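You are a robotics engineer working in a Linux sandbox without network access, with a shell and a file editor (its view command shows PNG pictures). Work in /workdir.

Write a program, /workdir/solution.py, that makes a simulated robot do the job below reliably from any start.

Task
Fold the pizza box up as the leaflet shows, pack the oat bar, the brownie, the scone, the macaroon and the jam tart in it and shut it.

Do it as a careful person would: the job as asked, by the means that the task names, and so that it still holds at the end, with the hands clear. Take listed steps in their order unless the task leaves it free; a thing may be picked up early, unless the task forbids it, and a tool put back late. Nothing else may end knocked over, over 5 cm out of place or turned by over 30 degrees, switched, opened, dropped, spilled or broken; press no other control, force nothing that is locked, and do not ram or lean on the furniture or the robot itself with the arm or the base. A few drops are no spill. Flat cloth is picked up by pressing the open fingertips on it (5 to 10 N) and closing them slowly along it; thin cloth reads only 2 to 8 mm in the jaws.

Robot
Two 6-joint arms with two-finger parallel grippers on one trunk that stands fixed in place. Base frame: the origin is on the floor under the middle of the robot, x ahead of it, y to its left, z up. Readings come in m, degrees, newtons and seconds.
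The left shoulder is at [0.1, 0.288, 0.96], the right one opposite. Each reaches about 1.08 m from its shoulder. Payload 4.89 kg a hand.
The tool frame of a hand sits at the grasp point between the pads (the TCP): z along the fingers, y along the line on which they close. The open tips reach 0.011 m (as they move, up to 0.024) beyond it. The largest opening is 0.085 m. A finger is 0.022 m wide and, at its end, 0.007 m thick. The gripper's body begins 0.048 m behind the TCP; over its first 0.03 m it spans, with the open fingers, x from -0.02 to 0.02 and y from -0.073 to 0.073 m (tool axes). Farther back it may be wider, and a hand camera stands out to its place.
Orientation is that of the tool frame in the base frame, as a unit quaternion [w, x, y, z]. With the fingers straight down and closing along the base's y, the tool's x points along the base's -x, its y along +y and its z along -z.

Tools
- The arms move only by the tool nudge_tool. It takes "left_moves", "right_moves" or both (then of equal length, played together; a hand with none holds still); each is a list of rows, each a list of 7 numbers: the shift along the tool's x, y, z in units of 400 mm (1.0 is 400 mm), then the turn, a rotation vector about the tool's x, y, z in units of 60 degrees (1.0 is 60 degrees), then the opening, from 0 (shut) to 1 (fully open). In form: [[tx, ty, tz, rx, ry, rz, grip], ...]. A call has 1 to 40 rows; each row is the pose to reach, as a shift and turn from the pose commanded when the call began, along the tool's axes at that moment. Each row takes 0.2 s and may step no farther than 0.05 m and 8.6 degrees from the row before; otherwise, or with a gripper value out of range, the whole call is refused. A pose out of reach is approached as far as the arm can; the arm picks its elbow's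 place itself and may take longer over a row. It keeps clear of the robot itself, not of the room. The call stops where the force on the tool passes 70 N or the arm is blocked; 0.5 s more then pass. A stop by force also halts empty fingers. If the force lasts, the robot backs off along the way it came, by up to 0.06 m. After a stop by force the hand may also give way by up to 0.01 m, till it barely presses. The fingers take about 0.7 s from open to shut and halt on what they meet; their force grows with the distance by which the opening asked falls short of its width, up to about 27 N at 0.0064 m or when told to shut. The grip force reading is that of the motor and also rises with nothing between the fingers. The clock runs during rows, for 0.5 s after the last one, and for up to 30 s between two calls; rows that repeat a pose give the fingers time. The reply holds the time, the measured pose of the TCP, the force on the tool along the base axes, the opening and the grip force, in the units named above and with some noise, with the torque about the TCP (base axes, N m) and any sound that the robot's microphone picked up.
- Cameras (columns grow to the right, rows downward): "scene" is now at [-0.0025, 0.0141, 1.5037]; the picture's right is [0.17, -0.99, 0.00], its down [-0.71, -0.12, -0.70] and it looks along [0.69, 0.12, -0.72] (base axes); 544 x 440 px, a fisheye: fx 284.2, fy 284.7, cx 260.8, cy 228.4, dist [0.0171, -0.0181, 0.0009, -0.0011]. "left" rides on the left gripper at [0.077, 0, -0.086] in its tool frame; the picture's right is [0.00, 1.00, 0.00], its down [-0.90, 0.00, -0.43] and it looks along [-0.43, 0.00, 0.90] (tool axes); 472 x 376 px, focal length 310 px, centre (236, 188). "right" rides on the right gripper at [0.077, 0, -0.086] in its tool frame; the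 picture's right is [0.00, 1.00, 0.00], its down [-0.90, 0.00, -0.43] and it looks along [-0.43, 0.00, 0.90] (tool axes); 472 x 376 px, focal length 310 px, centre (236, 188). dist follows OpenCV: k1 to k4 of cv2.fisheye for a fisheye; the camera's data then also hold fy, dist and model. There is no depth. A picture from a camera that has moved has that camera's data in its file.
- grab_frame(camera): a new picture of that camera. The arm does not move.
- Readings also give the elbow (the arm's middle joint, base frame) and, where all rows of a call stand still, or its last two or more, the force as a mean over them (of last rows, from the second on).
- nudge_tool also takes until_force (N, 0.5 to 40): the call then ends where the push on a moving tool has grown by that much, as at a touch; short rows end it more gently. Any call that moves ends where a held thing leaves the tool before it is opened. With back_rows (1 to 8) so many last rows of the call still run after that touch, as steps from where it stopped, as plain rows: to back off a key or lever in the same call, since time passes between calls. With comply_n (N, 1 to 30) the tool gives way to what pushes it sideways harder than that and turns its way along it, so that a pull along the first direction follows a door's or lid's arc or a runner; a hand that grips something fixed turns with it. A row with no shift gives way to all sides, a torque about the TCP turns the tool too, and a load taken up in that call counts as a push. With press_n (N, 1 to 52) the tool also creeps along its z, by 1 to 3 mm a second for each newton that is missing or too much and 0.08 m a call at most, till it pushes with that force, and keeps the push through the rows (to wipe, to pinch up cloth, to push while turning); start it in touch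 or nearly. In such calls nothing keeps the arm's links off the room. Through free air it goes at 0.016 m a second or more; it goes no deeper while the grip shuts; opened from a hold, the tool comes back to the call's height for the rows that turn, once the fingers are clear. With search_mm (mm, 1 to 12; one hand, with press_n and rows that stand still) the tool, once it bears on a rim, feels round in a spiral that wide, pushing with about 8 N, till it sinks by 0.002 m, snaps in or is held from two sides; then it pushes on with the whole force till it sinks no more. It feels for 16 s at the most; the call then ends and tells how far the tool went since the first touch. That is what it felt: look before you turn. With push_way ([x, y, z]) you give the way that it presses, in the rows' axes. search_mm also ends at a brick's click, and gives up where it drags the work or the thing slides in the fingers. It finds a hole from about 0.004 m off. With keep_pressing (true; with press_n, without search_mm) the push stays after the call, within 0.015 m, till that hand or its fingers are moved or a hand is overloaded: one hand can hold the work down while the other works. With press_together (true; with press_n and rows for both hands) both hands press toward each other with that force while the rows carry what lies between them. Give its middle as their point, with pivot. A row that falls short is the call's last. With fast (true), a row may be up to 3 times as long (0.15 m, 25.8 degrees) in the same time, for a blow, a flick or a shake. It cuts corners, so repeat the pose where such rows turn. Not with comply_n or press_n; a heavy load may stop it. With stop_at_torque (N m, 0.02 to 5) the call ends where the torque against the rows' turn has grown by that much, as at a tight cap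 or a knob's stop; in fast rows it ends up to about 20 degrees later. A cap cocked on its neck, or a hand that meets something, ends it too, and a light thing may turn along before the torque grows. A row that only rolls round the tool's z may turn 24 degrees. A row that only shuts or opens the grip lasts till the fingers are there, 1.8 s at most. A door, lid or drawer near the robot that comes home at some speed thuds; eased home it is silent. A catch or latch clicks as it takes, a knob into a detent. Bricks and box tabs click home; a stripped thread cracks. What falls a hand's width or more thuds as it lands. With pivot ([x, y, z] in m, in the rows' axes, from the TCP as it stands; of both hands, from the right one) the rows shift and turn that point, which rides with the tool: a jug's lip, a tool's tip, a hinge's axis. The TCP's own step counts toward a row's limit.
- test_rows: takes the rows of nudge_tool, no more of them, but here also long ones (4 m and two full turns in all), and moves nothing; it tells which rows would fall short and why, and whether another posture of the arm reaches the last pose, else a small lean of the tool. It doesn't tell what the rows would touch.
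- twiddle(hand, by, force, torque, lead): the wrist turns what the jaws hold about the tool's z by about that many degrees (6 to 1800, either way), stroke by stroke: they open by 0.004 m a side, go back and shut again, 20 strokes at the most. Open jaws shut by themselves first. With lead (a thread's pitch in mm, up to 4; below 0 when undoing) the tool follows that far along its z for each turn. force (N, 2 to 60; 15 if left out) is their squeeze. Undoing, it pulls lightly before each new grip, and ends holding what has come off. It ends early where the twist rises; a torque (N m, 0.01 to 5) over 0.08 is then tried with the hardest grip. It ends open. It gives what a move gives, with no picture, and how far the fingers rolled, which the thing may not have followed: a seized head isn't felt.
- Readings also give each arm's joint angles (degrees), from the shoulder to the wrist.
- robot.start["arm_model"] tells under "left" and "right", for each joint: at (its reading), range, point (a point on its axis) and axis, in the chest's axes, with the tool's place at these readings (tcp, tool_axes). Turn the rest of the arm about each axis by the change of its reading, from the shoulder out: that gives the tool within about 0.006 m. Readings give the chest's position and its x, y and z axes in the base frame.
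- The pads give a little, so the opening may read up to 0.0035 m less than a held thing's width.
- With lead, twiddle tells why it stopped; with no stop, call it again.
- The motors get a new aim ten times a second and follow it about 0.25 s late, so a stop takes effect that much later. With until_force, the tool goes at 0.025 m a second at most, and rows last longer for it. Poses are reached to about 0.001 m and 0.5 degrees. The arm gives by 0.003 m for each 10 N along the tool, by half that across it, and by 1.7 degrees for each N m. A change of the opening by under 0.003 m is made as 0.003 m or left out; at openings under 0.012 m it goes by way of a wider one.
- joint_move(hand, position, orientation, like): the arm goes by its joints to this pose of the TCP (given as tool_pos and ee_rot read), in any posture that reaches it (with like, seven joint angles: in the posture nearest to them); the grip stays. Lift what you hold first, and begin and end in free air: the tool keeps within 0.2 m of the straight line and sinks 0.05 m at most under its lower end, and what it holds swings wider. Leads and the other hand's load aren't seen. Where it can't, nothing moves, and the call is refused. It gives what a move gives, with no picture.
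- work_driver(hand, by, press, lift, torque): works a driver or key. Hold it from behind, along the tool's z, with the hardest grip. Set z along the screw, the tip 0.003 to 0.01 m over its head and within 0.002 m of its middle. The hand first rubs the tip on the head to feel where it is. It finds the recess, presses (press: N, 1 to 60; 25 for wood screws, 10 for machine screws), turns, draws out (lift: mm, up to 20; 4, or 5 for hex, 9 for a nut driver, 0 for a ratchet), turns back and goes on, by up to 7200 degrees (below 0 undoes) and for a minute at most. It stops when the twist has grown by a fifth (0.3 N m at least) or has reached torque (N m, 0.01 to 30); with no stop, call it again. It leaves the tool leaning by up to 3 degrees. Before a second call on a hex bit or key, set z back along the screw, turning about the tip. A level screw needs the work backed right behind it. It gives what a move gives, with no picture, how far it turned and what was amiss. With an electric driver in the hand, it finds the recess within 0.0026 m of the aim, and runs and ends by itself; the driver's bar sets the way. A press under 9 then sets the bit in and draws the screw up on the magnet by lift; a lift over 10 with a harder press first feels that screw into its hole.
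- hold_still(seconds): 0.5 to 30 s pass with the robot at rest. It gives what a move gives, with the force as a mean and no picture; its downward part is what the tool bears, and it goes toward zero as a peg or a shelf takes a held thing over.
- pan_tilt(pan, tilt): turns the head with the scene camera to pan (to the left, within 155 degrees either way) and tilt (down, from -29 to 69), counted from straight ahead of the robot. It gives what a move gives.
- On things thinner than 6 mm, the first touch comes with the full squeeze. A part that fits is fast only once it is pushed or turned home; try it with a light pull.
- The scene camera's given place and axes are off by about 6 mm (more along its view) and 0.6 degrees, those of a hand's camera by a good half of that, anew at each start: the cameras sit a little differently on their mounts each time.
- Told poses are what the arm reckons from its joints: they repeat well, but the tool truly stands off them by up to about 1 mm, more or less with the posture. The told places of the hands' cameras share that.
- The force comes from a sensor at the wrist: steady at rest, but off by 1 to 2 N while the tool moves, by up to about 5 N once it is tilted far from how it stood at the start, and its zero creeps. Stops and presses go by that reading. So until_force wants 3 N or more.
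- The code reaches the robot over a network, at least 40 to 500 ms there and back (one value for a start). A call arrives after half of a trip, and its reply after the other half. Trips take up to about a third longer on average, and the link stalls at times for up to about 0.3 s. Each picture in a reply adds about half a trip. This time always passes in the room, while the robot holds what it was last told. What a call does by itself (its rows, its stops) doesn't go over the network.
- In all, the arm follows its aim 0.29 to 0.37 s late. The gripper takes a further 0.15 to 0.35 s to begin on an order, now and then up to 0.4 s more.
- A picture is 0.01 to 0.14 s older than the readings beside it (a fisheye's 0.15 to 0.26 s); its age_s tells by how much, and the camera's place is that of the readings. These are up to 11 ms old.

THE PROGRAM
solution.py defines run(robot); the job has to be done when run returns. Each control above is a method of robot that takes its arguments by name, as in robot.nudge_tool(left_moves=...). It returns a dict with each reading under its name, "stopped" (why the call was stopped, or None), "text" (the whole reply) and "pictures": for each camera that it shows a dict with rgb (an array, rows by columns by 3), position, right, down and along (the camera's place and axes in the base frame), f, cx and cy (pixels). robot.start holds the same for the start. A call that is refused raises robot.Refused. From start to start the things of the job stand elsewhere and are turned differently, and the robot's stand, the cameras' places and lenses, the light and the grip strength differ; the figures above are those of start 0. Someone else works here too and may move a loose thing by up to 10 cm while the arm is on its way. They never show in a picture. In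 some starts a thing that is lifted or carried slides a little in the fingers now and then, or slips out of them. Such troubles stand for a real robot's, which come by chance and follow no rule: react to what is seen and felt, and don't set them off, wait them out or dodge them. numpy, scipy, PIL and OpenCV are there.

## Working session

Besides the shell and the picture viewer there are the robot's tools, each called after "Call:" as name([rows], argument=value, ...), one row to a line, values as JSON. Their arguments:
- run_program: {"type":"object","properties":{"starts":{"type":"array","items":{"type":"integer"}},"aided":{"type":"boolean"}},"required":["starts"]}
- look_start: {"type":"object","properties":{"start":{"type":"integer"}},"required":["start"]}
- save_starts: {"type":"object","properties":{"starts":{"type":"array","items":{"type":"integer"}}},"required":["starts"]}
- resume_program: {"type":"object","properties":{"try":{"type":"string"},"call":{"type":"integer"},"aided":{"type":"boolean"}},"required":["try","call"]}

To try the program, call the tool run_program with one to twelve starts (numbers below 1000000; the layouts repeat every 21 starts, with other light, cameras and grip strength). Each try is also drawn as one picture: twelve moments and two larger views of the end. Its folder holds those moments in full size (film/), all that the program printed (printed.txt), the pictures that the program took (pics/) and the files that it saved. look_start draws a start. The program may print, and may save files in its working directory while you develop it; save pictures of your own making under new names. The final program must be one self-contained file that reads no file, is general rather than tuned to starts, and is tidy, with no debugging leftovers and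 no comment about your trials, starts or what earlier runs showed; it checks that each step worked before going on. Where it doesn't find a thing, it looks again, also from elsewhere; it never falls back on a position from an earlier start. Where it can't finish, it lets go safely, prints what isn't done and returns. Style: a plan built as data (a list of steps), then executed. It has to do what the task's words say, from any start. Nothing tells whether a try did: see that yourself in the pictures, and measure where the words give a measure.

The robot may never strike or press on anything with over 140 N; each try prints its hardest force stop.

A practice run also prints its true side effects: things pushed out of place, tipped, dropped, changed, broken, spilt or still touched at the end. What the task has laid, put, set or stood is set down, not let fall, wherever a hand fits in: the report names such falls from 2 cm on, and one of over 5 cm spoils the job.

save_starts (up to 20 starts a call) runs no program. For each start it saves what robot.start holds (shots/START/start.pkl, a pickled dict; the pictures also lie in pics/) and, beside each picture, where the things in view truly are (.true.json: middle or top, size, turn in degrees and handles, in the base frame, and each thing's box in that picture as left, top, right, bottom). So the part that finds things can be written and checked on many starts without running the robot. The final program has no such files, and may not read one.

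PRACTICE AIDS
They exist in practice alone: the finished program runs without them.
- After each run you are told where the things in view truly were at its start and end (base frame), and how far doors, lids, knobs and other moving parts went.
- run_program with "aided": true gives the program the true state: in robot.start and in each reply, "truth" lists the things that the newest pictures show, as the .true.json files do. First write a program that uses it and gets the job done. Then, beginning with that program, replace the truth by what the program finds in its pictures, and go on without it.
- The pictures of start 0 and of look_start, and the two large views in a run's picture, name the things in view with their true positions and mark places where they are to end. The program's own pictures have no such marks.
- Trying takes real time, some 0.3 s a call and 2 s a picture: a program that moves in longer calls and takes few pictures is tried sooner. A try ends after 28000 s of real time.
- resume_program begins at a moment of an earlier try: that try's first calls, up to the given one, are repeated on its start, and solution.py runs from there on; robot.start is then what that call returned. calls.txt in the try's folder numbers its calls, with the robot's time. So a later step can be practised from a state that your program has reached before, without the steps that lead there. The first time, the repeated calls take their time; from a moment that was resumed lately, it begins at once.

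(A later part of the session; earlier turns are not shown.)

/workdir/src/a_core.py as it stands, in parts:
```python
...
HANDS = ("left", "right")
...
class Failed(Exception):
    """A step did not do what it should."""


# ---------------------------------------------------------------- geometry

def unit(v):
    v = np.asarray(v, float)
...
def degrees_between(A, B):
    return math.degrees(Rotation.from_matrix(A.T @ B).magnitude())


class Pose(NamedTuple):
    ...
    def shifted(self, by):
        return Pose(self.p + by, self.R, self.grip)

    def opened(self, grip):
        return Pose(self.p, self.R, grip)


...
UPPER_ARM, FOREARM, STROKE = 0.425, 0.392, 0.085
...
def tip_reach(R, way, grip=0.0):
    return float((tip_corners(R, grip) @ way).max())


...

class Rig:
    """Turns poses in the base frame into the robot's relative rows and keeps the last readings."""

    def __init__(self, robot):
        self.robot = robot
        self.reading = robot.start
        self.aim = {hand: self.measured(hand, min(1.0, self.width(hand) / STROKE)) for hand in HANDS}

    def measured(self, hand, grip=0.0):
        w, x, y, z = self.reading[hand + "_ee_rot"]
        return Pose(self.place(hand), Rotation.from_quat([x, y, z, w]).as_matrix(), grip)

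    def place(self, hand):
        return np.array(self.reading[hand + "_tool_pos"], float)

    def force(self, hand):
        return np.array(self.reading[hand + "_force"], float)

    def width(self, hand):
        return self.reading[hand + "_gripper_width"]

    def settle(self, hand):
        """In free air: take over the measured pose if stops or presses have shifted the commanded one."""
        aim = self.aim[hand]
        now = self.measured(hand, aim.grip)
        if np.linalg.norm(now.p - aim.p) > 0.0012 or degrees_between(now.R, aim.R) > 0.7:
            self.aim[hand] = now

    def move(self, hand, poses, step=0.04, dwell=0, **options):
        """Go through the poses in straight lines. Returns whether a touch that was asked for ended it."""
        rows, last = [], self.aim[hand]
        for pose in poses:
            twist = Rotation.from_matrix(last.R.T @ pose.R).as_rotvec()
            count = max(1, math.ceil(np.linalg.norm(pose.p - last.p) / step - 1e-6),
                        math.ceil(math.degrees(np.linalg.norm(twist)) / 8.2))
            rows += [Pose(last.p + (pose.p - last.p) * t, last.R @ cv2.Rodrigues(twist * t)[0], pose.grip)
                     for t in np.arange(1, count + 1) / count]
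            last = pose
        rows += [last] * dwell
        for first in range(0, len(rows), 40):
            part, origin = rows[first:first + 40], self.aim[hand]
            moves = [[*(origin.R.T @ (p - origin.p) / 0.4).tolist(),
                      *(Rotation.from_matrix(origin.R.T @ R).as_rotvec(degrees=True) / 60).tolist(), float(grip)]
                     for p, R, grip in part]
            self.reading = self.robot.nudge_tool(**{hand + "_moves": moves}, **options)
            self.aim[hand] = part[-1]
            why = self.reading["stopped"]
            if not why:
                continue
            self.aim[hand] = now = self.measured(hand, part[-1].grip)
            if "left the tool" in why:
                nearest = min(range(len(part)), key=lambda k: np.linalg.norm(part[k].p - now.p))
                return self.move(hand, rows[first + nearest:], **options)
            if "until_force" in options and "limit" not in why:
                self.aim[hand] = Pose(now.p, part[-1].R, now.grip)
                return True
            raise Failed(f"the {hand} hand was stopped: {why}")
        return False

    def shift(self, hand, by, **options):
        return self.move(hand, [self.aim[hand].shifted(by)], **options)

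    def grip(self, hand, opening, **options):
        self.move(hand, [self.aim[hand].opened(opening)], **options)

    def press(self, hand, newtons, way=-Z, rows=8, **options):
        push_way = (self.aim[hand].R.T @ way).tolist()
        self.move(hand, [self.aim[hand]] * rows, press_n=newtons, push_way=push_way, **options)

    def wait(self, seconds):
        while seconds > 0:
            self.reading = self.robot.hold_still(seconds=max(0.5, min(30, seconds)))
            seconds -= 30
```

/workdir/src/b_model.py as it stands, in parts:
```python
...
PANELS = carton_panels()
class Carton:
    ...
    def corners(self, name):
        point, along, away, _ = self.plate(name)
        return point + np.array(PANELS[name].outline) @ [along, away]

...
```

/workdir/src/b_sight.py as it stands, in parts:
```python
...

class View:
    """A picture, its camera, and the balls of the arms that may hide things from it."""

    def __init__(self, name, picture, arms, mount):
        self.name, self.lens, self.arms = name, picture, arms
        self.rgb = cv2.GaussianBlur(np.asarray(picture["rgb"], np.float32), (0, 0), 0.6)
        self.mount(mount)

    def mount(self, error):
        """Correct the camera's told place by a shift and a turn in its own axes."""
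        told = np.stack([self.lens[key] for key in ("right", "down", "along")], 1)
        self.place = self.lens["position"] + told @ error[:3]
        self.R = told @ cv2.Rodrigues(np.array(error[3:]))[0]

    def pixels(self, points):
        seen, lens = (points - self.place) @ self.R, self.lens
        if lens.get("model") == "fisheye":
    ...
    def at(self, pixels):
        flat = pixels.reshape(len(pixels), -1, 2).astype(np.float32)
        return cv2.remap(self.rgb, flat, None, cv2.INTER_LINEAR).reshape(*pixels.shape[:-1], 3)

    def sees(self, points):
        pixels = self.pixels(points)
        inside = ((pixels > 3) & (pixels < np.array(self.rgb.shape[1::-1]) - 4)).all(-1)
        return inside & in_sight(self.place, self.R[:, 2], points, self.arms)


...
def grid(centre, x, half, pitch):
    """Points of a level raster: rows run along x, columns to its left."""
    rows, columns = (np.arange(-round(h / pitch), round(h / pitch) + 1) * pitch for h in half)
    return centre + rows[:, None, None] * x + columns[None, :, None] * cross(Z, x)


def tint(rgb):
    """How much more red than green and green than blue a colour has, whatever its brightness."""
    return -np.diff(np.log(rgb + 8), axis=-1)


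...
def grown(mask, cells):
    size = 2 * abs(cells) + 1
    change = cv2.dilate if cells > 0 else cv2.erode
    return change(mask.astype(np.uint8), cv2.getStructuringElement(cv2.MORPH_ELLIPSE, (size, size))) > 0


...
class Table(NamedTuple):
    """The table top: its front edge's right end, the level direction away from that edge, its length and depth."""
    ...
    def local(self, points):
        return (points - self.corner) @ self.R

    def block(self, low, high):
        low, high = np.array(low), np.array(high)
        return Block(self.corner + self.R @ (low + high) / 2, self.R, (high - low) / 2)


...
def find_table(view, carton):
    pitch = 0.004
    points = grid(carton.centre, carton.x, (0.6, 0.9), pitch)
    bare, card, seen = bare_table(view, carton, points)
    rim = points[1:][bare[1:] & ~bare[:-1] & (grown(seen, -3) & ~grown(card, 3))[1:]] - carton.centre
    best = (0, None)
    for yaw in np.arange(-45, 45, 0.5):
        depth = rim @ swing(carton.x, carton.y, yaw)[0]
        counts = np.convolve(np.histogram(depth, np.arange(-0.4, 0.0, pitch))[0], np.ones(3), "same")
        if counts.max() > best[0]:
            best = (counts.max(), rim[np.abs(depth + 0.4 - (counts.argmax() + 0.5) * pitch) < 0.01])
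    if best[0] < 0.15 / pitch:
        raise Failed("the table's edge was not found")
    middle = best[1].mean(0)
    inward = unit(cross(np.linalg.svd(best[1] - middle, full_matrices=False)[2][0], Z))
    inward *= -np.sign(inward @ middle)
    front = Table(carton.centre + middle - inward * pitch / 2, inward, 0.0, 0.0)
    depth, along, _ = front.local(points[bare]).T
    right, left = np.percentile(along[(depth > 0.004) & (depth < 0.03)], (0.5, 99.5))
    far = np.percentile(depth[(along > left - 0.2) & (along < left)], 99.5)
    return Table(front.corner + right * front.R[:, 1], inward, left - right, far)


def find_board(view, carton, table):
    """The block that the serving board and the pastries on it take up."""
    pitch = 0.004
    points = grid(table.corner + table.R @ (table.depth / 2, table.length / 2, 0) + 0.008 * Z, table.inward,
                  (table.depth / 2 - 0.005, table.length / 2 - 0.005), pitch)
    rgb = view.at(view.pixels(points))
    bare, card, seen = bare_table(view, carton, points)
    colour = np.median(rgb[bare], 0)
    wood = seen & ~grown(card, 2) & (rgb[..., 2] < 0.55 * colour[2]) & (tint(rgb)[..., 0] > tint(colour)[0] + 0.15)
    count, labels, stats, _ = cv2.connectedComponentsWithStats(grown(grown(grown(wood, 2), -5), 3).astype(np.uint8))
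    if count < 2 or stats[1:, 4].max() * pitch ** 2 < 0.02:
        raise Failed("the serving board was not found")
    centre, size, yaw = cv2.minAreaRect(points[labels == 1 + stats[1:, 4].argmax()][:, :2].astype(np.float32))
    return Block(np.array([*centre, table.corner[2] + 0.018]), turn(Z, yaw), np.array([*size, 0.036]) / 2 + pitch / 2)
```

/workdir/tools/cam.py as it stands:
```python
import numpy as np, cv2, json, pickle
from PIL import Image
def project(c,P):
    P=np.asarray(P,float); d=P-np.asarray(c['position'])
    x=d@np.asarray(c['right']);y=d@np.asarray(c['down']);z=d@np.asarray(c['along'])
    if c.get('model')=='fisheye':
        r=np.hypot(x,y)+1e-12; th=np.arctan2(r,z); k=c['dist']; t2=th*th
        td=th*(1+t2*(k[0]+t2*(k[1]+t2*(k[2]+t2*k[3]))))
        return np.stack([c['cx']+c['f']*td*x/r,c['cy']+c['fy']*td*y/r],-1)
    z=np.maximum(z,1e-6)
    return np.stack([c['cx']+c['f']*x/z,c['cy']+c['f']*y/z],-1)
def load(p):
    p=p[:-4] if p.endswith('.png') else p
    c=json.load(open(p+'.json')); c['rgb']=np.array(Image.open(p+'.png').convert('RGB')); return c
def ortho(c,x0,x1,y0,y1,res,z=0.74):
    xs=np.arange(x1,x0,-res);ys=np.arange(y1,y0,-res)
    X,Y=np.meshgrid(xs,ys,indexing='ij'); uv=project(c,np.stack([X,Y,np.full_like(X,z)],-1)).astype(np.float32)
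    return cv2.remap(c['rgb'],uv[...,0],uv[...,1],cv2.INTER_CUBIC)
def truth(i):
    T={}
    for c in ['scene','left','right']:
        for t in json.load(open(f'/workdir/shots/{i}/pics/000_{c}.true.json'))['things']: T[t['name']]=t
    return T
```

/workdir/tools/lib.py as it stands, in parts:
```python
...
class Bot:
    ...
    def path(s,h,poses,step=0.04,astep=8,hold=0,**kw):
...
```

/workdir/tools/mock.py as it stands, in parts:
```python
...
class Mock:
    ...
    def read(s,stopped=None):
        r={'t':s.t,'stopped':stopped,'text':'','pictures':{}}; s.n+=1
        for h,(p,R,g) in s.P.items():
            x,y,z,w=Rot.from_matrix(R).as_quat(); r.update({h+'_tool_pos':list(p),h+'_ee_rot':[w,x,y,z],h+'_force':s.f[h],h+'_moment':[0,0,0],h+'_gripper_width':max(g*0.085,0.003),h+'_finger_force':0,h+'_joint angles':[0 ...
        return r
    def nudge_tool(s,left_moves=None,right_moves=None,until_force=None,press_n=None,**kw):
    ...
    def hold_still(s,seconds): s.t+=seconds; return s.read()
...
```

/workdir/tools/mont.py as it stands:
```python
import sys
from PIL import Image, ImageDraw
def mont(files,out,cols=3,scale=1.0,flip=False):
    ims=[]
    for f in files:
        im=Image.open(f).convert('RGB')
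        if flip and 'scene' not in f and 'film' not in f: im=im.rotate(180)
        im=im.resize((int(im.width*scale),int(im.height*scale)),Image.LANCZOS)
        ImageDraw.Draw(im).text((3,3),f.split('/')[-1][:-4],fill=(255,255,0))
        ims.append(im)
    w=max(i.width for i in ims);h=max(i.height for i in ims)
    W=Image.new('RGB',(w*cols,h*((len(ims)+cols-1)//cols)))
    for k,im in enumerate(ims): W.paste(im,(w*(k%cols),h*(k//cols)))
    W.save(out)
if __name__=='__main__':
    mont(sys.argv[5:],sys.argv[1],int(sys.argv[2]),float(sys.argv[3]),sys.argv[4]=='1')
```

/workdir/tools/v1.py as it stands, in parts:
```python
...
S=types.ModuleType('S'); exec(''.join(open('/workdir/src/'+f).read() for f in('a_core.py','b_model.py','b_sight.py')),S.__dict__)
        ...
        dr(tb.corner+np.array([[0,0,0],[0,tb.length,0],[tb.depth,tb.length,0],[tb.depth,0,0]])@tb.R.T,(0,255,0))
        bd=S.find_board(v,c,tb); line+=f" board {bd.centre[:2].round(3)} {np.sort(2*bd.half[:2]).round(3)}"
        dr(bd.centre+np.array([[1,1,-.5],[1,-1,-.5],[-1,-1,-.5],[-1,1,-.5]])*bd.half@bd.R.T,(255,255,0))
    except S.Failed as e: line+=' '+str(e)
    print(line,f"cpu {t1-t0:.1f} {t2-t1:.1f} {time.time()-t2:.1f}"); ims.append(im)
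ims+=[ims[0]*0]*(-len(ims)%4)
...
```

```bash
cd /workdir && grep -n "inner wall" runs/0{19,20,21,22}_start10/solution.py | grep -v "Panel\|def \|return\|PANELS\|crease(" | cut -c1-220 | tail; grep -h "inner wall" runs/02[0-2]_start10/printed.txt | cut -c1-200 | head -5; grep -rh "left the tool" runs/*/printed.txt | head -2 | cut -c1-250; python3 - <<'E'
import sys; sys.path.insert(0,'/workdir/tools')
from cam import *
from mont import mont
fs=[]
for i in range(40):
    T=[t['name'] for t in json.load(open(f'/workdir/shots/{i}/pics/000_left.true.json'))['things']]
    if sum(n in T for n in('oat bar','brownie','scone','macaroon','jam tart'))>=4: fs.append(f'/workdir/shots/{i}/pics/000_left.png')
print(fs); mont(fs[:6],'/workdir/view/a.png',3,1.0)
E
```

```text
runs/021_start10/solution.py:160: 'front wall':('base',(0,0.0965),(0,1),0.05,0.0915),'wall top':('front wall',(0,0.1465),(0,1),0.006,0.09),'inner wall':('wall top',(0,0.1525),(0,1),0.048,0.089),
runs/022_start10/solution.py:163: 'front wall':('base',(0,0.0965),(0,1),0.05,0.0915),'wall top':('front wall',(0,0.1465),(0,1),0.006,0.09),'inner wall':('wall top',(0,0.1525),(0,1),0.048,0.089),
  TRUTH  {'right side': 131.0, 'left side': 70.2, 'left back ear': 1.4, 'inner wall': 1.2} [([0.696, 0.0, 0.741], -176.0, 0)]
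  TRUTH  {'left front ear': 1.1, 'right side': 77.0, 'left side': 70.3, 'inner wall': 1.2} [([0.696, 0.0, 0.741], -176.0, 0)]
  TRUTH  {'left front ear': 1.1, 'right side': 77.0, 'left side': 70.3, 'inner wall': 1.2} [([0.696, 0.0, 0.741], -176.0, 0)]
  TRUTH held {'right side': 77.0, 'left side': 70.2, 'wall top': 3.1, 'inner wall': -1.4} [([0.697, 0.001, 0.741], -176.0, 0)]
  TRUTH rel {'right side': 77.0, 'left side': 70.2, 'inner wall': -1.4, 'wall top': 3.2} [([0.697, 0.001, 0.741], -176.0, 0)]
!! STOP left stopped in row 2 (left hand): the held thing left the tool; the commanded pose is now the measured one
['/workdir/shots/0/pics/000_left.png', '/workdir/shots/1/pics/000_left.png', '/workdir/shots/2/pics/000_left.png', '/workdir/shots/3/pics/000_left.png', '/workdir/shots/4/pics/000_left.png', '/workdir/shots/5/pics/000_left.png', '/workdir/shots/6/pics/000_left.png', '/workdir/shots/7/pics/000_left.png', '/workdir/shots/8/pics/000_left.png', '/workdir/shots/9/pics/000_left.png', '/workdir/shots/10/pics/000_left.png', '/workdir/shots/11/pics/000_left.png', '/workdir/shots/12/pics/000_left.png', '/workdir/shots/13/pics/000_left.png', '/workdir/shots/14/pics/000_left.png', '/workdir/shots/15/pics/000_left.png', '/workdir/shots/16/pics/000_left.png', '/workdir/shots/17/pics/000_left.png', '/workdir/shots/18/pics/000_left.png', '/workdir/shots/19/pics/000_left.png', '/workdir/shots/20/pics/000_left.png', '/workdir/shots/21/pics/000_left.png', '/workdir/shots/22/pics/000_left.png', '/workdir/shots/23/pics/000_left.png', '/workdir/shots/24/pics/000_left.png', '/workdir/shots/25/pics/000_left.png', '/workdir/shots/26/pics/000_left.png', '/workdir/shots/27/pics/000_left.png', '/workdir/shots/28/pics/000_left.png', '/workdir/shots/29/pics/000_left.png', '/workdir/shots/30/pics/000_left.png',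 '/workdir/shots/31/pics/000_left.png', '/workdir/shots/32/pics/000_left.png', '/workdir/shots/33/pics/000_left.png', '/workdir/shots/34/pics/000_left.png', '/workdir/shots/35/pics/000_left.png', '/workdir/shots/36/pics/000_left.png', '/workdir/shots/37/pics/000_left.png', '/workdir/shots/38/pics/000_left.png', '/workdir/shots/39/pics/000_left.png']
```

View /workdir/view/a.png

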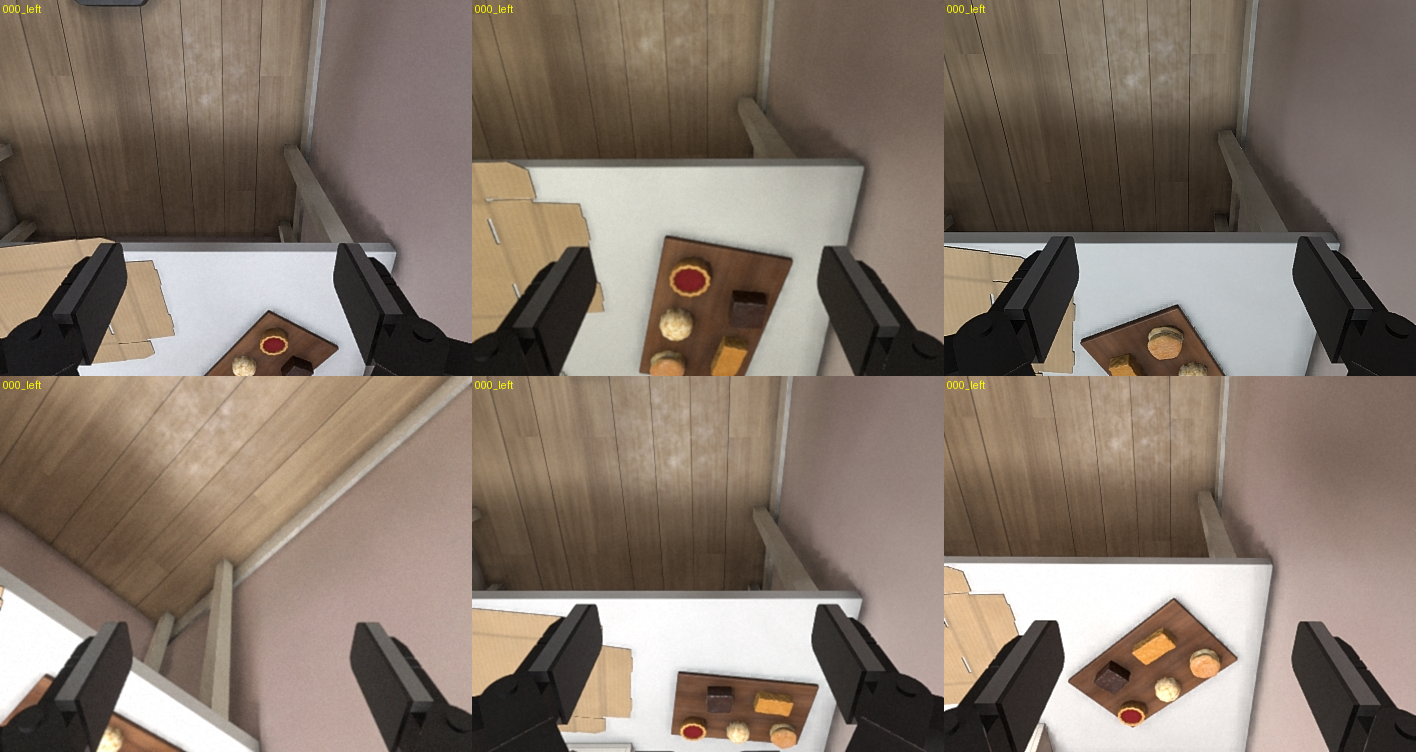

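```bash
cd /workdir && for r in 020 021 022; do echo == $r; sed -n '/^def run(robot)/,$p' runs/${r}_start10/solution.py | cut -c1-240 | tail -14; cut -c1-170 runs/${r}_start10/printed.txt | tail -12; done
```

```text
== 020
        at=fold_push(b,'right',B(s*0.0915,-0.05),u,0.049,R,62,137); b.truth(tag='held')
        b.path('right',[(at(a),) for a in range(130,69,-10)]+[(at(70)+Z*0.08,)]); B.fit(b.truth(tag='rel'))
    for s in (-1,1):
        ear(b,'right',B,s,-1,R); b.truth()
    b.go('right',B(0,-0.25,0.16)); unpress(b,'left',0.13); b.go('left',B(0,0.25,0.16),aim(-Z,-B.X),0)
    press(b,'right',B(0,-0.02),lean(-B.Y,35,B.Y),0.7,30)
    for s in (-1,1):
        ear(b,'left',B,s,1,R); B.fit(b.truth())
    b.truth('right')
    R=aim(-Z,B.Y)
    b.go('left',B(0,0.21,0.13),R)
    H,o,arc,sq=edge_lift(b,'left',B(0,0.0965),B.Y,0.104,R,10,60); b.say()
    b.truth(tag='held')
    b.go('left',arc(56,sq+0.012),step=0.01); b.check('left'); b.truth(tag='rel'); b.truth('right')
  TRUTH  {'right side': 131.0, 'left side': 70.2, 'left back ear': 1.4, 'inner wall': 1.2} [([0.696, 0.0, 0.741], -176.0, 0)]
  box [6.962e-01 1.000e-04 7.400e-01] 3.7
  ear 1 1 [-0.1  0.6 -0.4] [ 0.6  0.4 -0.9]
  TRUTH  {'left front ear': 1.1, 'right side': 77.0, 'left side': 70.3, 'inner wall': 1.2} [([0.696, 0.0, 0.741], -176.0, 0)]
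  box [6.964e-01 3.000e-04 7.400e-01] 3.8
  TRUTH  {'left front ear': 1.1, 'right side': 77.0, 'left side': 70.3, 'inner wall': 1.2} [([0.696, 0.0, 0.741], -176.0, 0)]
  edge dz -0.0002 r0 0.1051 re 0.1045 r 0.1 f 12.9
  lifted [ 0.1 -0.1 -1.2] angle 60.0
 t 212.2 L [0.6853, 0.1578, 0.8506] [0.2, 0.2, -1.4] R [0.6993, -0.0296, 0.7618] [-4.6, -4.9, 29.7] 
  TRUTH held {'right side': 77.0, 'left side': 70.2, 'wall top': 3.1, 'inner wall': -1.4} [([0.697, 0.001, 0.741], -176.0, 0)]
  TRUTH rel {'right side': 77.0, 'left side': 70.2, 'inner wall': -1.4, 'wall top': 3.2} [([0.697, 0.001, 0.741], -176.0, 0)]
  TRUTH  {'right side': 77.0, 'left side': 70.2, 'inner wall': -1.4, 'wall top': 3.2} [([0.697, 0.001, 0.741], -176.0, 0)]
== 021
        b.go('right',B(s*0.1,-0.12,0.15))
        if s>0: unpress(b,'left',0.04)
    for s in (-1,1):
        ear(b,'right',B,s,-1,R); b.truth()
    b.go('right',B(0,-0.25,0.16)); unpress(b,'left',0.13); b.go('left',B(0,0.25,0.16),aim(-Z,-B.X),0)
    press(b,'right',B(0,-0.01),lean(-B.Y,30,B.Y),0.5,40)
    for s in (-1,1):
        ear(b,'left',B,s,1,R); B.fit(b.truth())
    b.truth('right')
    R=aim(-Z,B.Y)
    b.go('left',B(0,0.21,0.13),R)
    H,o,arc,sq=edge_lift(b,'left',B(0,0.1495),B.Y,0.051,R,15,55); b.say()
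    b.truth(tag='held')
    b.go('left',arc(50,sq+0.014),step=0.005); b.check('left'); b.truth(tag='rel'); b.truth('right')
  TRUTH  {'right front ear': 1.3, 'left side': 74.2, 'right side': 75.8, 'inner wall': 1.1, 'left back ear': 0.6} [([0.696, 0.001, 0.741], -176.0, 0)]
  box [6.963e-01 6.000e-04 7.400e-01] 3.6
  ear 1 1 [0.2 2.3 4.6] [ 0.2 -0.1 -0.7]
  TRUTH  {'left side': 75.5, 'right side': 75.7, 'inner wall': 1.2, 'right front ear': 1.3} [([0.698, -0.001, 0.741], -178.0, 0)]
  box [ 0.6984 -0.0012  0.74  ] 2.6
  TRUTH  {'left side': 75.5, 'right side': 75.7, 'inner wall': 1.2, 'right front ear': 1.3} [([0.698, -0.001, 0.741], -178.0, 0)]
  edge dz -0.0002 r0 0.052 re 0.0515 r 0.0466 f 13.5
  lifted [-0.5  6.2  2.6] angle 54.7
 t 222.6 L [0.6905, 0.1877, 0.8038] [0.3, 5.8, 1.7] R [0.6991, -0.0213, 0.7645] [-5.6, -7.4, 38.5] 
  TRUTH held {'inner wall': 44.4, 'wall top': 15.5, 'right side': 75.7, 'left side': 75.4, 'right front ear': 1.2} [([0.699, -0.001, 0.741], -178.0, 0)]
  TRUTH rel {'inner wall': 18.5, 'wall top': 1.9, 'right side': 75.7, 'left side': 75.4, 'front wall': 0.6, 'right front ear': 1.2} [([0.699, -0.001, 0.741], -178.0, 0)]
  TRUTH  {'inner wall': 18.5, 'wall top': 1.9, 'right side': 75.7, 'left side': 75.4, 'front wall': 0.6, 'right front ear': 1.2} [([0.699, -0.001, 0.741], -178.0, 0)]
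== 022
def run(robot):
    b=Bot(robot); B=Box([0.699,-0.001],2.3); b.grip['right']=0.5; b.grip['left']=0
    R=aim(-Z,-B.X); h='left'
    b.path(h,[(b.pos(h)+Z*0.08,),(B(-0.135,0.05,0.15),R)]); b.check(h)
    for a1 in (145,155,165):
        at=fold_push(b,h,B(-0.0915,0.05),-B.X,0.049,R,65,a1); b.truth(tag='held')
        b.path(h,[(at(a),) for a in range(a1,59,-8)],hold=1); print(b.force(h)); b.truth(tag='rel')
    b.path(h,[(at(60)+Z*0.08,),(B(0.12,0.13,0.14),)])
    for a1 in (135,160,178):
        ear(b,h,B,1,1,R,75,a1); b.truth(tag='rel')
  TRUTH held {'right front ear': -63.2, 'right side': 156.8, 'left side': 75.4, 'right back ear': -63.2, 'inner wall': 18.5} [([0.7, 0.0, 0.741], -178.0, 0)]
[ 0.2  0.3 -0.4]
  TRUTH rel {'right side': 88.5, 'right front ear': -31.6, 'left side': 75.4, 'right back ear': -31.6, 'inner wall': 18.5} [([0.7, 0.0, 0.741], -178.0, 0)]
  TRUTH held {'left front ear': 131.8, 'right side': 88.5, 'left side': 75.2, 'wall top': 1.9, 'inner wall': 18.5, 'right back ear': -31.6, 'right front ear': -31.6} [([0
  ear 1 1 [ 0.   1.  -0.2] [-0.2  0.2 -0.3]
  TRUTH rel {'left front ear': 69.5, 'right side': 88.5, 'left side': 70.1, 'inner wall': 18.5, 'right back ear': -31.6, 'wall top': 1.9, 'right front ear': -31.6} [([0.7
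  TRUTH held {'left front ear': 151.4, 'left side': 67.3, 'right side': 88.5, 'wall top': 1.9, 'right back ear': -31.6, 'inner wall': 18.5, 'right front ear': -31.6} [([0
  ear 1 1 [-0.5  0.4  0.2] [ 0.2  0.3 -0.9]
  TRUTH rel {'left front ear': 79.9, 'right side': 88.5, 'left side': 66.7, 'inner wall': 18.5, 'wall top': 1.9, 'right back ear': -31.6, 'right front ear': -31.6} [([0.7
  TRUTH held {'left front ear': 166.2, 'left side': 63.9, 'right side': 88.5, 'wall top': 1.9, 'right back ear': -31.6, 'inner wall': 18.5, 'right front ear': -31.6} [([0
  ear 1 1 [-0.6  0.2  0.1] [ 0.   0.6 -0.8]
  TRUTH rel {'left front ear': 89.3, 'right side': 88.5, 'left side': 63.9, 'inner wall': 18.5, 'right back ear': -31.6, 'wall top': 1.9, 'right front ear': -31.6} [([0.7
```

```bash
cd /workdir && python3 - <<'E'
import re
p='src/a_core.py'; s=open(p).read()
s=s.replace('''    """A step did not do what it should."""
''','''    """A step did not do what it should."""


class Slipped(Failed):
    """What was carried has left the fingers."""
''')
old=s[s.index('class Rig:'):]
new='''class Rig:
    """Turns poses in the base frame into the robot's relative rows and keeps the last readings."""

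    def __init__(self, robot):
        self.robot = robot
        self.reading = robot.start
        self.aim = {hand: self.measured(hand, min(1.0, self.width(hand) / STROKE)) for hand in HANDS}
        self.trail = {hand: [] for hand in HANDS}
        self.clicks = 0

    def measured(self, hand, grip=0.0):
        w, x, y, z = self.reading[hand + "_ee_rot"]
        return Pose(self.place(hand), Rotation.from_quat([x, y, z, w]).as_matrix(), grip)

    def place(self, hand):
        return np.array(self.reading[hand + "_tool_pos"], float)

    def force(self, hand):
        return np.array(self.reading[hand + "_force"], float)

    def width(self, hand):
        return self.reading[hand + "_gripper_width"]

    def tip_height(self, hand):
        now = self.measured(hand)
        return now.p[2] - tip_reach(now.R, -Z, self.aim[hand].grip)

    def settle(self, hand):
        """In free air: take over the measured pose if stops or presses have shifted the commanded one."""
        aim = self.aim[hand]
        now = self.measured(hand, aim.grip)
        if np.linalg.norm(now.p - aim.p) > 0.0012 or degrees_between(now.R, aim.R) > 0.7:
            self.aim[hand] = now

    def take(self, reply):
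        self.reading = reply
        self.clicks += sum(line.count("click") for line in reply["text"].splitlines() if line.startswith("heard"))

    def move(self, hand, poses, step=0.04, dwell=0, carrying=False, **options):
        """Go through the poses in straight lines. Returns whether a touch that was asked for ended it."""
        rows, last = [], self.aim[hand]
        for pose in poses:
            twist = Rotation.from_matrix(last.R.T @ pose.R).as_rotvec()
            count = max(1, math.ceil(np.linalg.norm(pose.p - last.p) / step - 1e-6),
                        math.ceil(math.degrees(np.linalg.norm(twist)) / 8.2))
            rows += [Pose(last.p + (pose.p - last.p) * t, last.R @ cv2.Rodrigues(twist * t)[0], pose.grip)
                     for t in np.arange(1, count + 1) / count]
            last = pose
        rows += [last] * dwell
        for first in range(0, len(rows), 40):
            part, origin = rows[first:first + 40], self.aim[hand]
            moves = [[*(origin.R.T @ (p - origin.p) / 0.4).tolist(),
                      *(Rotation.from_matrix(origin.R.T @ R).as_rotvec(degrees=True) / 60).tolist(), float(grip)]
                     for p, R, grip in part]
            self.take(self.robot.nudge_tool(**{hand + "_moves": moves}, **options))
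            why = self.reading["stopped"]
            if not why:
                self.aim[hand] = part[-1]
                self.trail[hand] += part
                continue
            reached = min(range(len(part)), key=lambda k: np.linalg.norm(part[k].p - self.place(hand)))
            self.aim[hand] = now = self.measured(hand, part[reached].grip)
            self.trail[hand] += part[:reached]
            if "left the tool" in why:
                if carrying:
                    raise Slipped("it slipped out of the fingers")
                return self.move(hand, rows[first + reached:], step, **options)
            if "until_force" in options and "limit" not in why:
                self.aim[hand] = Pose(now.p, part[-1].R, now.grip)
                return True
            raise Failed(f"the {hand} hand was stopped: {why}")
        return False

    def shift(self, hand, by, **options):
        return self.move(hand, [self.aim[hand].shifted(by)], **options)

    def grip(self, hand, opening, **options):
        self.move(hand, [self.aim[hand].opened(opening)], **options)

    def press(self, hand, newtons, rows=8, **options):
        push_way = (self.aim[hand].R.T @ -Z).tolist()
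        self.move(hand, [self.aim[hand]] * rows, press_n=newtons, push_way=push_way, **options)

    def wait(self, seconds):
        self.take(self.robot.hold_still(seconds=seconds))

    def back_out(self, hand, height):
        """Go back along the way the hand came until it is at this height."""
        if self.aim[hand].p[2] < height:
            way = list(itertools.takewhile(lambda pose: pose.p[2] < height, reversed(self.trail[hand])))
            self.move(hand, way[:120], step=0.02)
            self.shift(hand, max(height - self.aim[hand].p[2], 0) * Z, step=0.02)
'''
open(p,'w').write(s.replace(old,new))

p='src/b_sight.py'; s=open(p).read()
old=s[s.index('class View:'):s.index('    def mount(self')]
s=s.replace(old,'''class View:
    """A picture, its camera, and the balls of the arms that may hide things from it."""

    def __init__(self, name, picture, arms, mount):
        self.name, self.lens, self.arms = name, picture, arms
        self.rgb = cv2.GaussianBlur(np.asarray(picture["rgb"], np.float32), (0, 0), 0.6)
        self.mount(mount)

''')
old=s[s.index('    depth, along, _ = front.local(points[bare]).T'):s.index('def find_board')]
s=s.replace(old,'''    strip = grid(front.corner, inward, (0.016, 0.9), pitch)
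    cells = np.rint((strip - points[0, 0]) @ np.stack([carton.x, carton.y], 1) / pitch).astype(int)
    cells = tuple(np.clip(cells[..., k], 0, bare.shape[k] - 1) for k in (0, 1))
    edge = (bare[cells][-1] & ~bare[cells][0]) | (grown(card, 5) | ~grown(seen, -2))[cells].any(0)
    gaps = np.flatnonzero(np.convolve(edge, np.ones(9), "same") == 0) - len(edge) // 2
    right = (max(gaps[gaps < 0], default=-len(edge) // 2) + 4) * pitch
    left = (min(gaps[gaps > 0], default=len(edge) // 2) - 4) * pitch
    depth, along, _ = front.local(points[bare]).T
    beside = (along > left - 0.2) & (along < left)
    if not beside.any():
        raise Failed("the table's end was not found")
    return Table(front.corner + right * front.R[:, 1], inward, left - right, np.percentile(depth[beside], 99.5))


def find_leaflet(view, carton, table):
    """The block behind the blank in which the leaflet stands, wide enough for all that hides the wall there."""
    along = np.arange(0.05, table.length - 0.05, 0.005)
    behind = table.corner + np.array([[(table.depth + d, a, 0) for a in along] for d in np.arange(0.02, 0.1, 0.01)]) @ table.R.T
    colours = tint(view.at(view.pixels(behind)))
    wall = np.median(colours[:, -20:], (0, 1))
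    other = (np.abs(colours - wall).max(-1) > 0.07).mean(0) > 0.6
    other = along[np.convolve(other | ~view.sees(behind).all(0), np.ones(9), "same") == 9]
    foot = max(table.local(carton.corners(name))[:, 0].max() for name in PANELS)
    return table.block((foot, other.min(initial=table.length / 2) - 0.02, 0), (table.depth, other.max(initial=0.1) + 0.02, 0.32))


''')
open(p,'w').write(s)
E
python3 - <<'E'
p='/workdir/tools/v1.py'; s=open(p).read()
s=s.replace("    except S.Failed","""        lf=S.find_leaflet(v,c,tb); q=tb.local(lf.centre); line+=f" leaf {q[0]-lf.half[0]:.3f} fromleft {tb.length-q[1]-lf.half[1]:.3f} w {2*lf.half[1]:.2f}"
        if 'leaflet' in T: q=tb.local(np.array(T['leaflet']['centre'])); line+=f" true {q[0]-.0575:.3f} {tb.length-q[1]-.21:.3f}"
    except S.Failed""").replace('f" board {bd.centre[:2].round(3)} {np.sort(2*bd.half[:2]).round(3)}"','""').replace('print(line,f"cpu {t1-t0:.1f} {t2-t1:.1f} {time.time()-t2:.1f}")','print(line[:3],line[line.index("table"):])')
open(p,'w').write(s)
E
python3 tools/v1.py $(seq 0 39)
```

```text
0 s table [ 0.642 -0.542] 0.3 L1.196 D0.479 leaf 0.298 fromleft 0.371 w 0.47
1 s table [ 0.594 -0.589] 0.3 L1.204 D0.474 leaf 0.282 fromleft 0.384 w 0.58
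2 s table [ 0.634 -0.542] 0.6 L1.344 D0.473 leaf 0.301 fromleft 0.504 w 0.79
3 s table's end was not found
4 s table [ 0.645 -0.603] 0.3 L1.204 D0.480 leaf 0.323 fromleft 0.664 w 0.40
5 s table [ 0.641 -0.546] 0.3 L1.204 D0.479 leaf 0.312 fromleft 0.384 w 0.67
6 s table [ 0.598 -0.5  ] 0.5 L1.192 D0.471 leaf 0.343 fromleft 0.372 w 0.66
7 s table [ 0.563 -0.571] -0.7 L1.184 D0.467 leaf 0.298 fromleft 0.389 w 0.46
8 s table [ 0.636 -0.564] 0.6 L1.196 D0.470 leaf 0.279 fromleft 0.371 w 0.54
9 s table [ 0.628 -0.597] 0.1 L1.196 D0.464 leaf 0.316 fromleft 0.396 w 0.53
10  table [ 0.567 -0.54 ] 0.2 L1.192 D0.463 leaf 0.327 fromleft 0.427 w 0.60
11  table [ 0.686 -0.605] 0.6 L1.200 D0.465 leaf 0.337 fromleft 0.385 w 0.57
12  table [ 0.594 -0.531] 1.0 L1.176 D0.462 leaf 0.348 fromleft 0.376 w 0.51
13  table [ 0.573 -0.802] -0.5 L1.448 D0.476 leaf 0.299 fromleft 0.498 w 0.90
14  table [-0.02 -0.85] -44.9 L1.220 D0.476 leaf 0.354 fromleft 0.375 w 0.79 true 0.339 0.402
15  table [ 0.62  -0.858] -0.4 L1.608 D0.462 leaf 0.277 fromleft 0.543 w 1.01
16  table [ 0.137 -0.699] -43.7 L1.244 D0.469 leaf 0.338 fromleft 0.404 w 0.79 true 0.349 0.465
17  table [ 0.629 -0.552] -0.4 L1.232 D0.479 leaf 0.271 fromleft 0.402 w 0.48
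18  table [ 0.627 -0.545] -0.2 L1.192 D0.470 leaf 0.291 fromleft 0.402 w 0.47
19  table [ 0.616 -0.504] -0.1 L1.152 D0.479 leaf 0.305 fromleft 0.377 w 0.55
20  table [ 0.186 -0.64 ] -44.9 L1.032 D0.482 leaf 0.303 fromleft 0.367 w 0.61 true 0.342 0.422
21  table [ 0.617 -0.518] -0.7 L1.184 D0.470 leaf 0.295 fromleft 0.369 w 0.58
22  table [ 0.581 -0.594] 0.8 L1.176 D0.453 leaf 0.274 fromleft 0.381 w 0.48
23  table [ 0.642 -0.559] -0.2 L1.212 D0.483 leaf 0.303 fromleft 0.362 w 0.60
24  table [ 0.081 -0.742] -44.9 L1.740 D0.230 leaf 0.334 fromleft 0.055 w 1.63
25  table [ 0.637 -0.582] 0.4 L1.196 D0.468 leaf 0.320 fromleft 0.391 w 0.53
26  table [ 0.632 -0.556] 0.7 L1.200 D0.467 leaf 0.313 fromleft 0.380 w 0.48
27  table [ 0.593 -0.485] 0.5 L1.188 D0.470 leaf 0.343 fromleft 0.368 w 0.61
28  table [ 0.585 -0.575] 0.0 L1.188 D0.470 leaf 0.301 fromleft 0.383 w 0.48
29  table [ 0.622 -0.546] 0.4 L1.188 D0.468 leaf 0.279 fromleft 0.368 w 0.46
30  table [ 0.623 -0.587] -0.2 L1.188 D0.463 leaf 0.315 fromleft 0.388 w 0.62
31  table [ 0.573 -0.821] -0.5 L1.448 D0.473 leaf 0.328 fromleft 0.748 w 0.65
32  table [ 0.68  -0.583] -0.3 L1.200 D0.480 leaf 0.342 fromleft 0.390 w 0.76
33  table [ 0.577 -0.548] -0.1 L1.188 D0.465 leaf 0.349 fromleft 0.378 w 0.69
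34  table [ 0.576 -0.531] 0.5 L1.176 D0.461 leaf 0.301 fromleft 0.421 w 0.37
35  table's end was not found
36  table [ 0.642 -0.882] 0.9 L1.488 D0.471 leaf 0.282 fromleft 0.393 w 1.04
37  table [ 0.159 -0.662] -44.3 L1.160 D0.469 leaf 0.339 fromleft 0.355 w 0.75 true 0.352 0.419
38  table [ 0.628 -0.548] 0.1 L1.192 D0.463 leaf 0.266 fromleft 0.382 w 0.49
39  table [ 0.633 -0.55 ] 0.6 L1.192 D0.464 leaf 0.291 fromleft 0.397 w 0.56
```

```bash
cd /workdir && python3 - <<'E'
p='src/b_sight.py'; s=open(p).read()
old=s[s.index('    edge = (bare[cells][-1]'):s.index('    depth, along, _ = front.local(points[bare]).T')]
s=s.replace(old,'''    edge = (bare[cells][-1] & ~bare[cells][0]) | card[cells].any(0)
    edge = np.flatnonzero(np.convolve(edge, np.ones(7), "same") == 7)
    hidden = np.r_[~grown(seen, -3)[cells].all(0)[:edge.min() - 4][::-1][:40], False].argmin()
    right, left = (np.array([edge.min() - 3 - hidden, edge.max() + 3]) - strip.shape[1] // 2) * pitch
''')
s=s.replace('''    beside = (along > left - 0.2) & (along < left)
    if not beside.any():
        raise Failed("the table's end was not found")
    return Table(front.corner + right * front.R[:, 1], inward, left - right, np.percentile(depth[beside], 99.5))''','''    far = np.percentile(depth[(along > left - 0.2) & (along < left)], 99.5)
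    return Table(front.corner + right * front.R[:, 1], inward, left - right, far)''')
old=s[s.index('    colours = tint(view.at(view.pixels(behind)))'):s.index('    foot = max(')]
s=s.replace(old,'''    pink = tint(view.at(view.pixels(behind))) @ [1, -1]
    other = np.median(pink, 0) < np.median(pink[:, -30:]) - 0.06
    other = along[np.convolve(other | ~view.sees(behind).all(0), np.ones(9), "same") > 7]
''')
open(p,'w').write(s)
E
python3 tools/v1.py $(seq 0 39) | cut -c1-3,26-200 | paste - - | cut -c1-220
```

```text
0 s 0.3 L1.188 D0.479 leaf 0.298 fromleft 0.358 w 0.48	1 s 0.3 L1.196 D0.474 leaf 0.282 fromleft 0.376 w 0.59
2 s 0.6 L1.196 D0.474 leaf 0.301 fromleft 0.356 w 0.79	3 s -44.6 L0.968 D0.478 leaf 0.338 fromleft 0.253 w 0.49 true 0.353 0.298
4 s 0.3 L1.196 D0.479 leaf 0.323 fromleft 0.381 w 0.68	5 s 0.3 L1.196 D0.479 leaf 0.312 fromleft 0.376 w 0.68
6 s 0.5 L1.184 D0.471 leaf 0.343 fromleft 0.359 w 0.67	7 s -0.7 L1.176 D0.467 leaf 0.298 fromleft 0.376 w 0.48
8 s 0.6 L1.188 D0.470 leaf 0.279 fromleft 0.363 w 0.55	9 s 0.1 L1.188 D0.464 leaf 0.316 fromleft 0.383 w 0.55
10  0.2 L1.184 D0.463 leaf 0.327 fromleft 0.419 w 0.60	11  0.6 L1.192 D0.465 leaf 0.337 fromleft 0.377 w 0.58
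12  1.0 L1.168 D0.462 leaf 0.348 fromleft 0.363 w 0.53	13  -0.5 L1.312 D0.476 leaf 0.299 fromleft 0.332 w 0.93
14  -44.9 L1.212 D0.476 leaf 0.354 fromleft 0.367 w 0.80 true 0.339 0.398	15  -0.4 L1.288 D0.465 leaf 0.277 fromleft 0.378 w 0.86
16  -43.7 L1.156 D0.470 leaf 0.338 fromleft 0.316 w 0.79 true 0.349 0.381	17  -0.4 L1.160 D0.480 leaf 0.271 fromleft 0.330 w 0.49
18  -0.2 L1.184 D0.470 leaf 0.291 fromleft 0.394 w 0.48	19  -0.1 L1.144 D0.479 leaf 0.305 fromleft 0.369 w 0.55
20  -44.9 L1.204 D0.483 leaf 0.303 fromleft 0.359 w 0.79 true 0.342 0.418	21  -0.7 L1.176 D0.470 leaf 0.295 fromleft 0.356 w 0.59
22  0.8 L1.168 D0.453 leaf 0.274 fromleft 0.373 w 0.49	23  -0.2 L1.204 D0.483 leaf 0.303 fromleft 0.354 w 0.61
24  -44.9 L0.992 D0.464 leaf 0.334 fromleft 0.307 w 0.64	25  0.4 L1.188 D0.468 leaf 0.320 fromleft 0.383 w 0.54
26  0.7 L1.192 D0.467 leaf 0.313 fromleft 0.372 w 0.49	27  0.5 L1.180 D0.470 leaf 0.343 fromleft 0.355 w 0.62
28  0.0 L1.180 D0.470 leaf 0.301 fromleft 0.375 w 0.48	29  0.4 L1.180 D0.468 leaf 0.279 fromleft 0.355 w 0.47
30  -0.2 L1.180 D0.463 leaf 0.315 fromleft 0.375 w 0.64	31  -0.5 L1.296 D0.473 leaf 0.328 fromleft 0.396 w 0.85
32  -0.3 L1.192 D0.480 leaf 0.342 fromleft 0.387 w 0.76	33  -0.1 L1.180 D0.465 leaf 0.349 fromleft 0.370 w 0.70
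34  0.5 L1.168 D0.461 leaf 0.301 fromleft 0.323 w 0.49	35  -45.3 L1.140 D0.464 leaf 0.348 fromleft 0.315 w 0.78 true 0.354 0.354
36  0.9 L1.176 D0.471 leaf 0.282 fromleft 0.381 w 0.48	37  -44.3 L1.048 D0.469 leaf 0.339 fromleft 0.343 w 0.66 true 0.352 0.415
38  0.1 L1.184 D0.464 leaf 0.266 fromleft 0.374 w 0.50	39  0.6 L1.184 D0.464 leaf 0.291 fromleft 0.389 w 0.57
```

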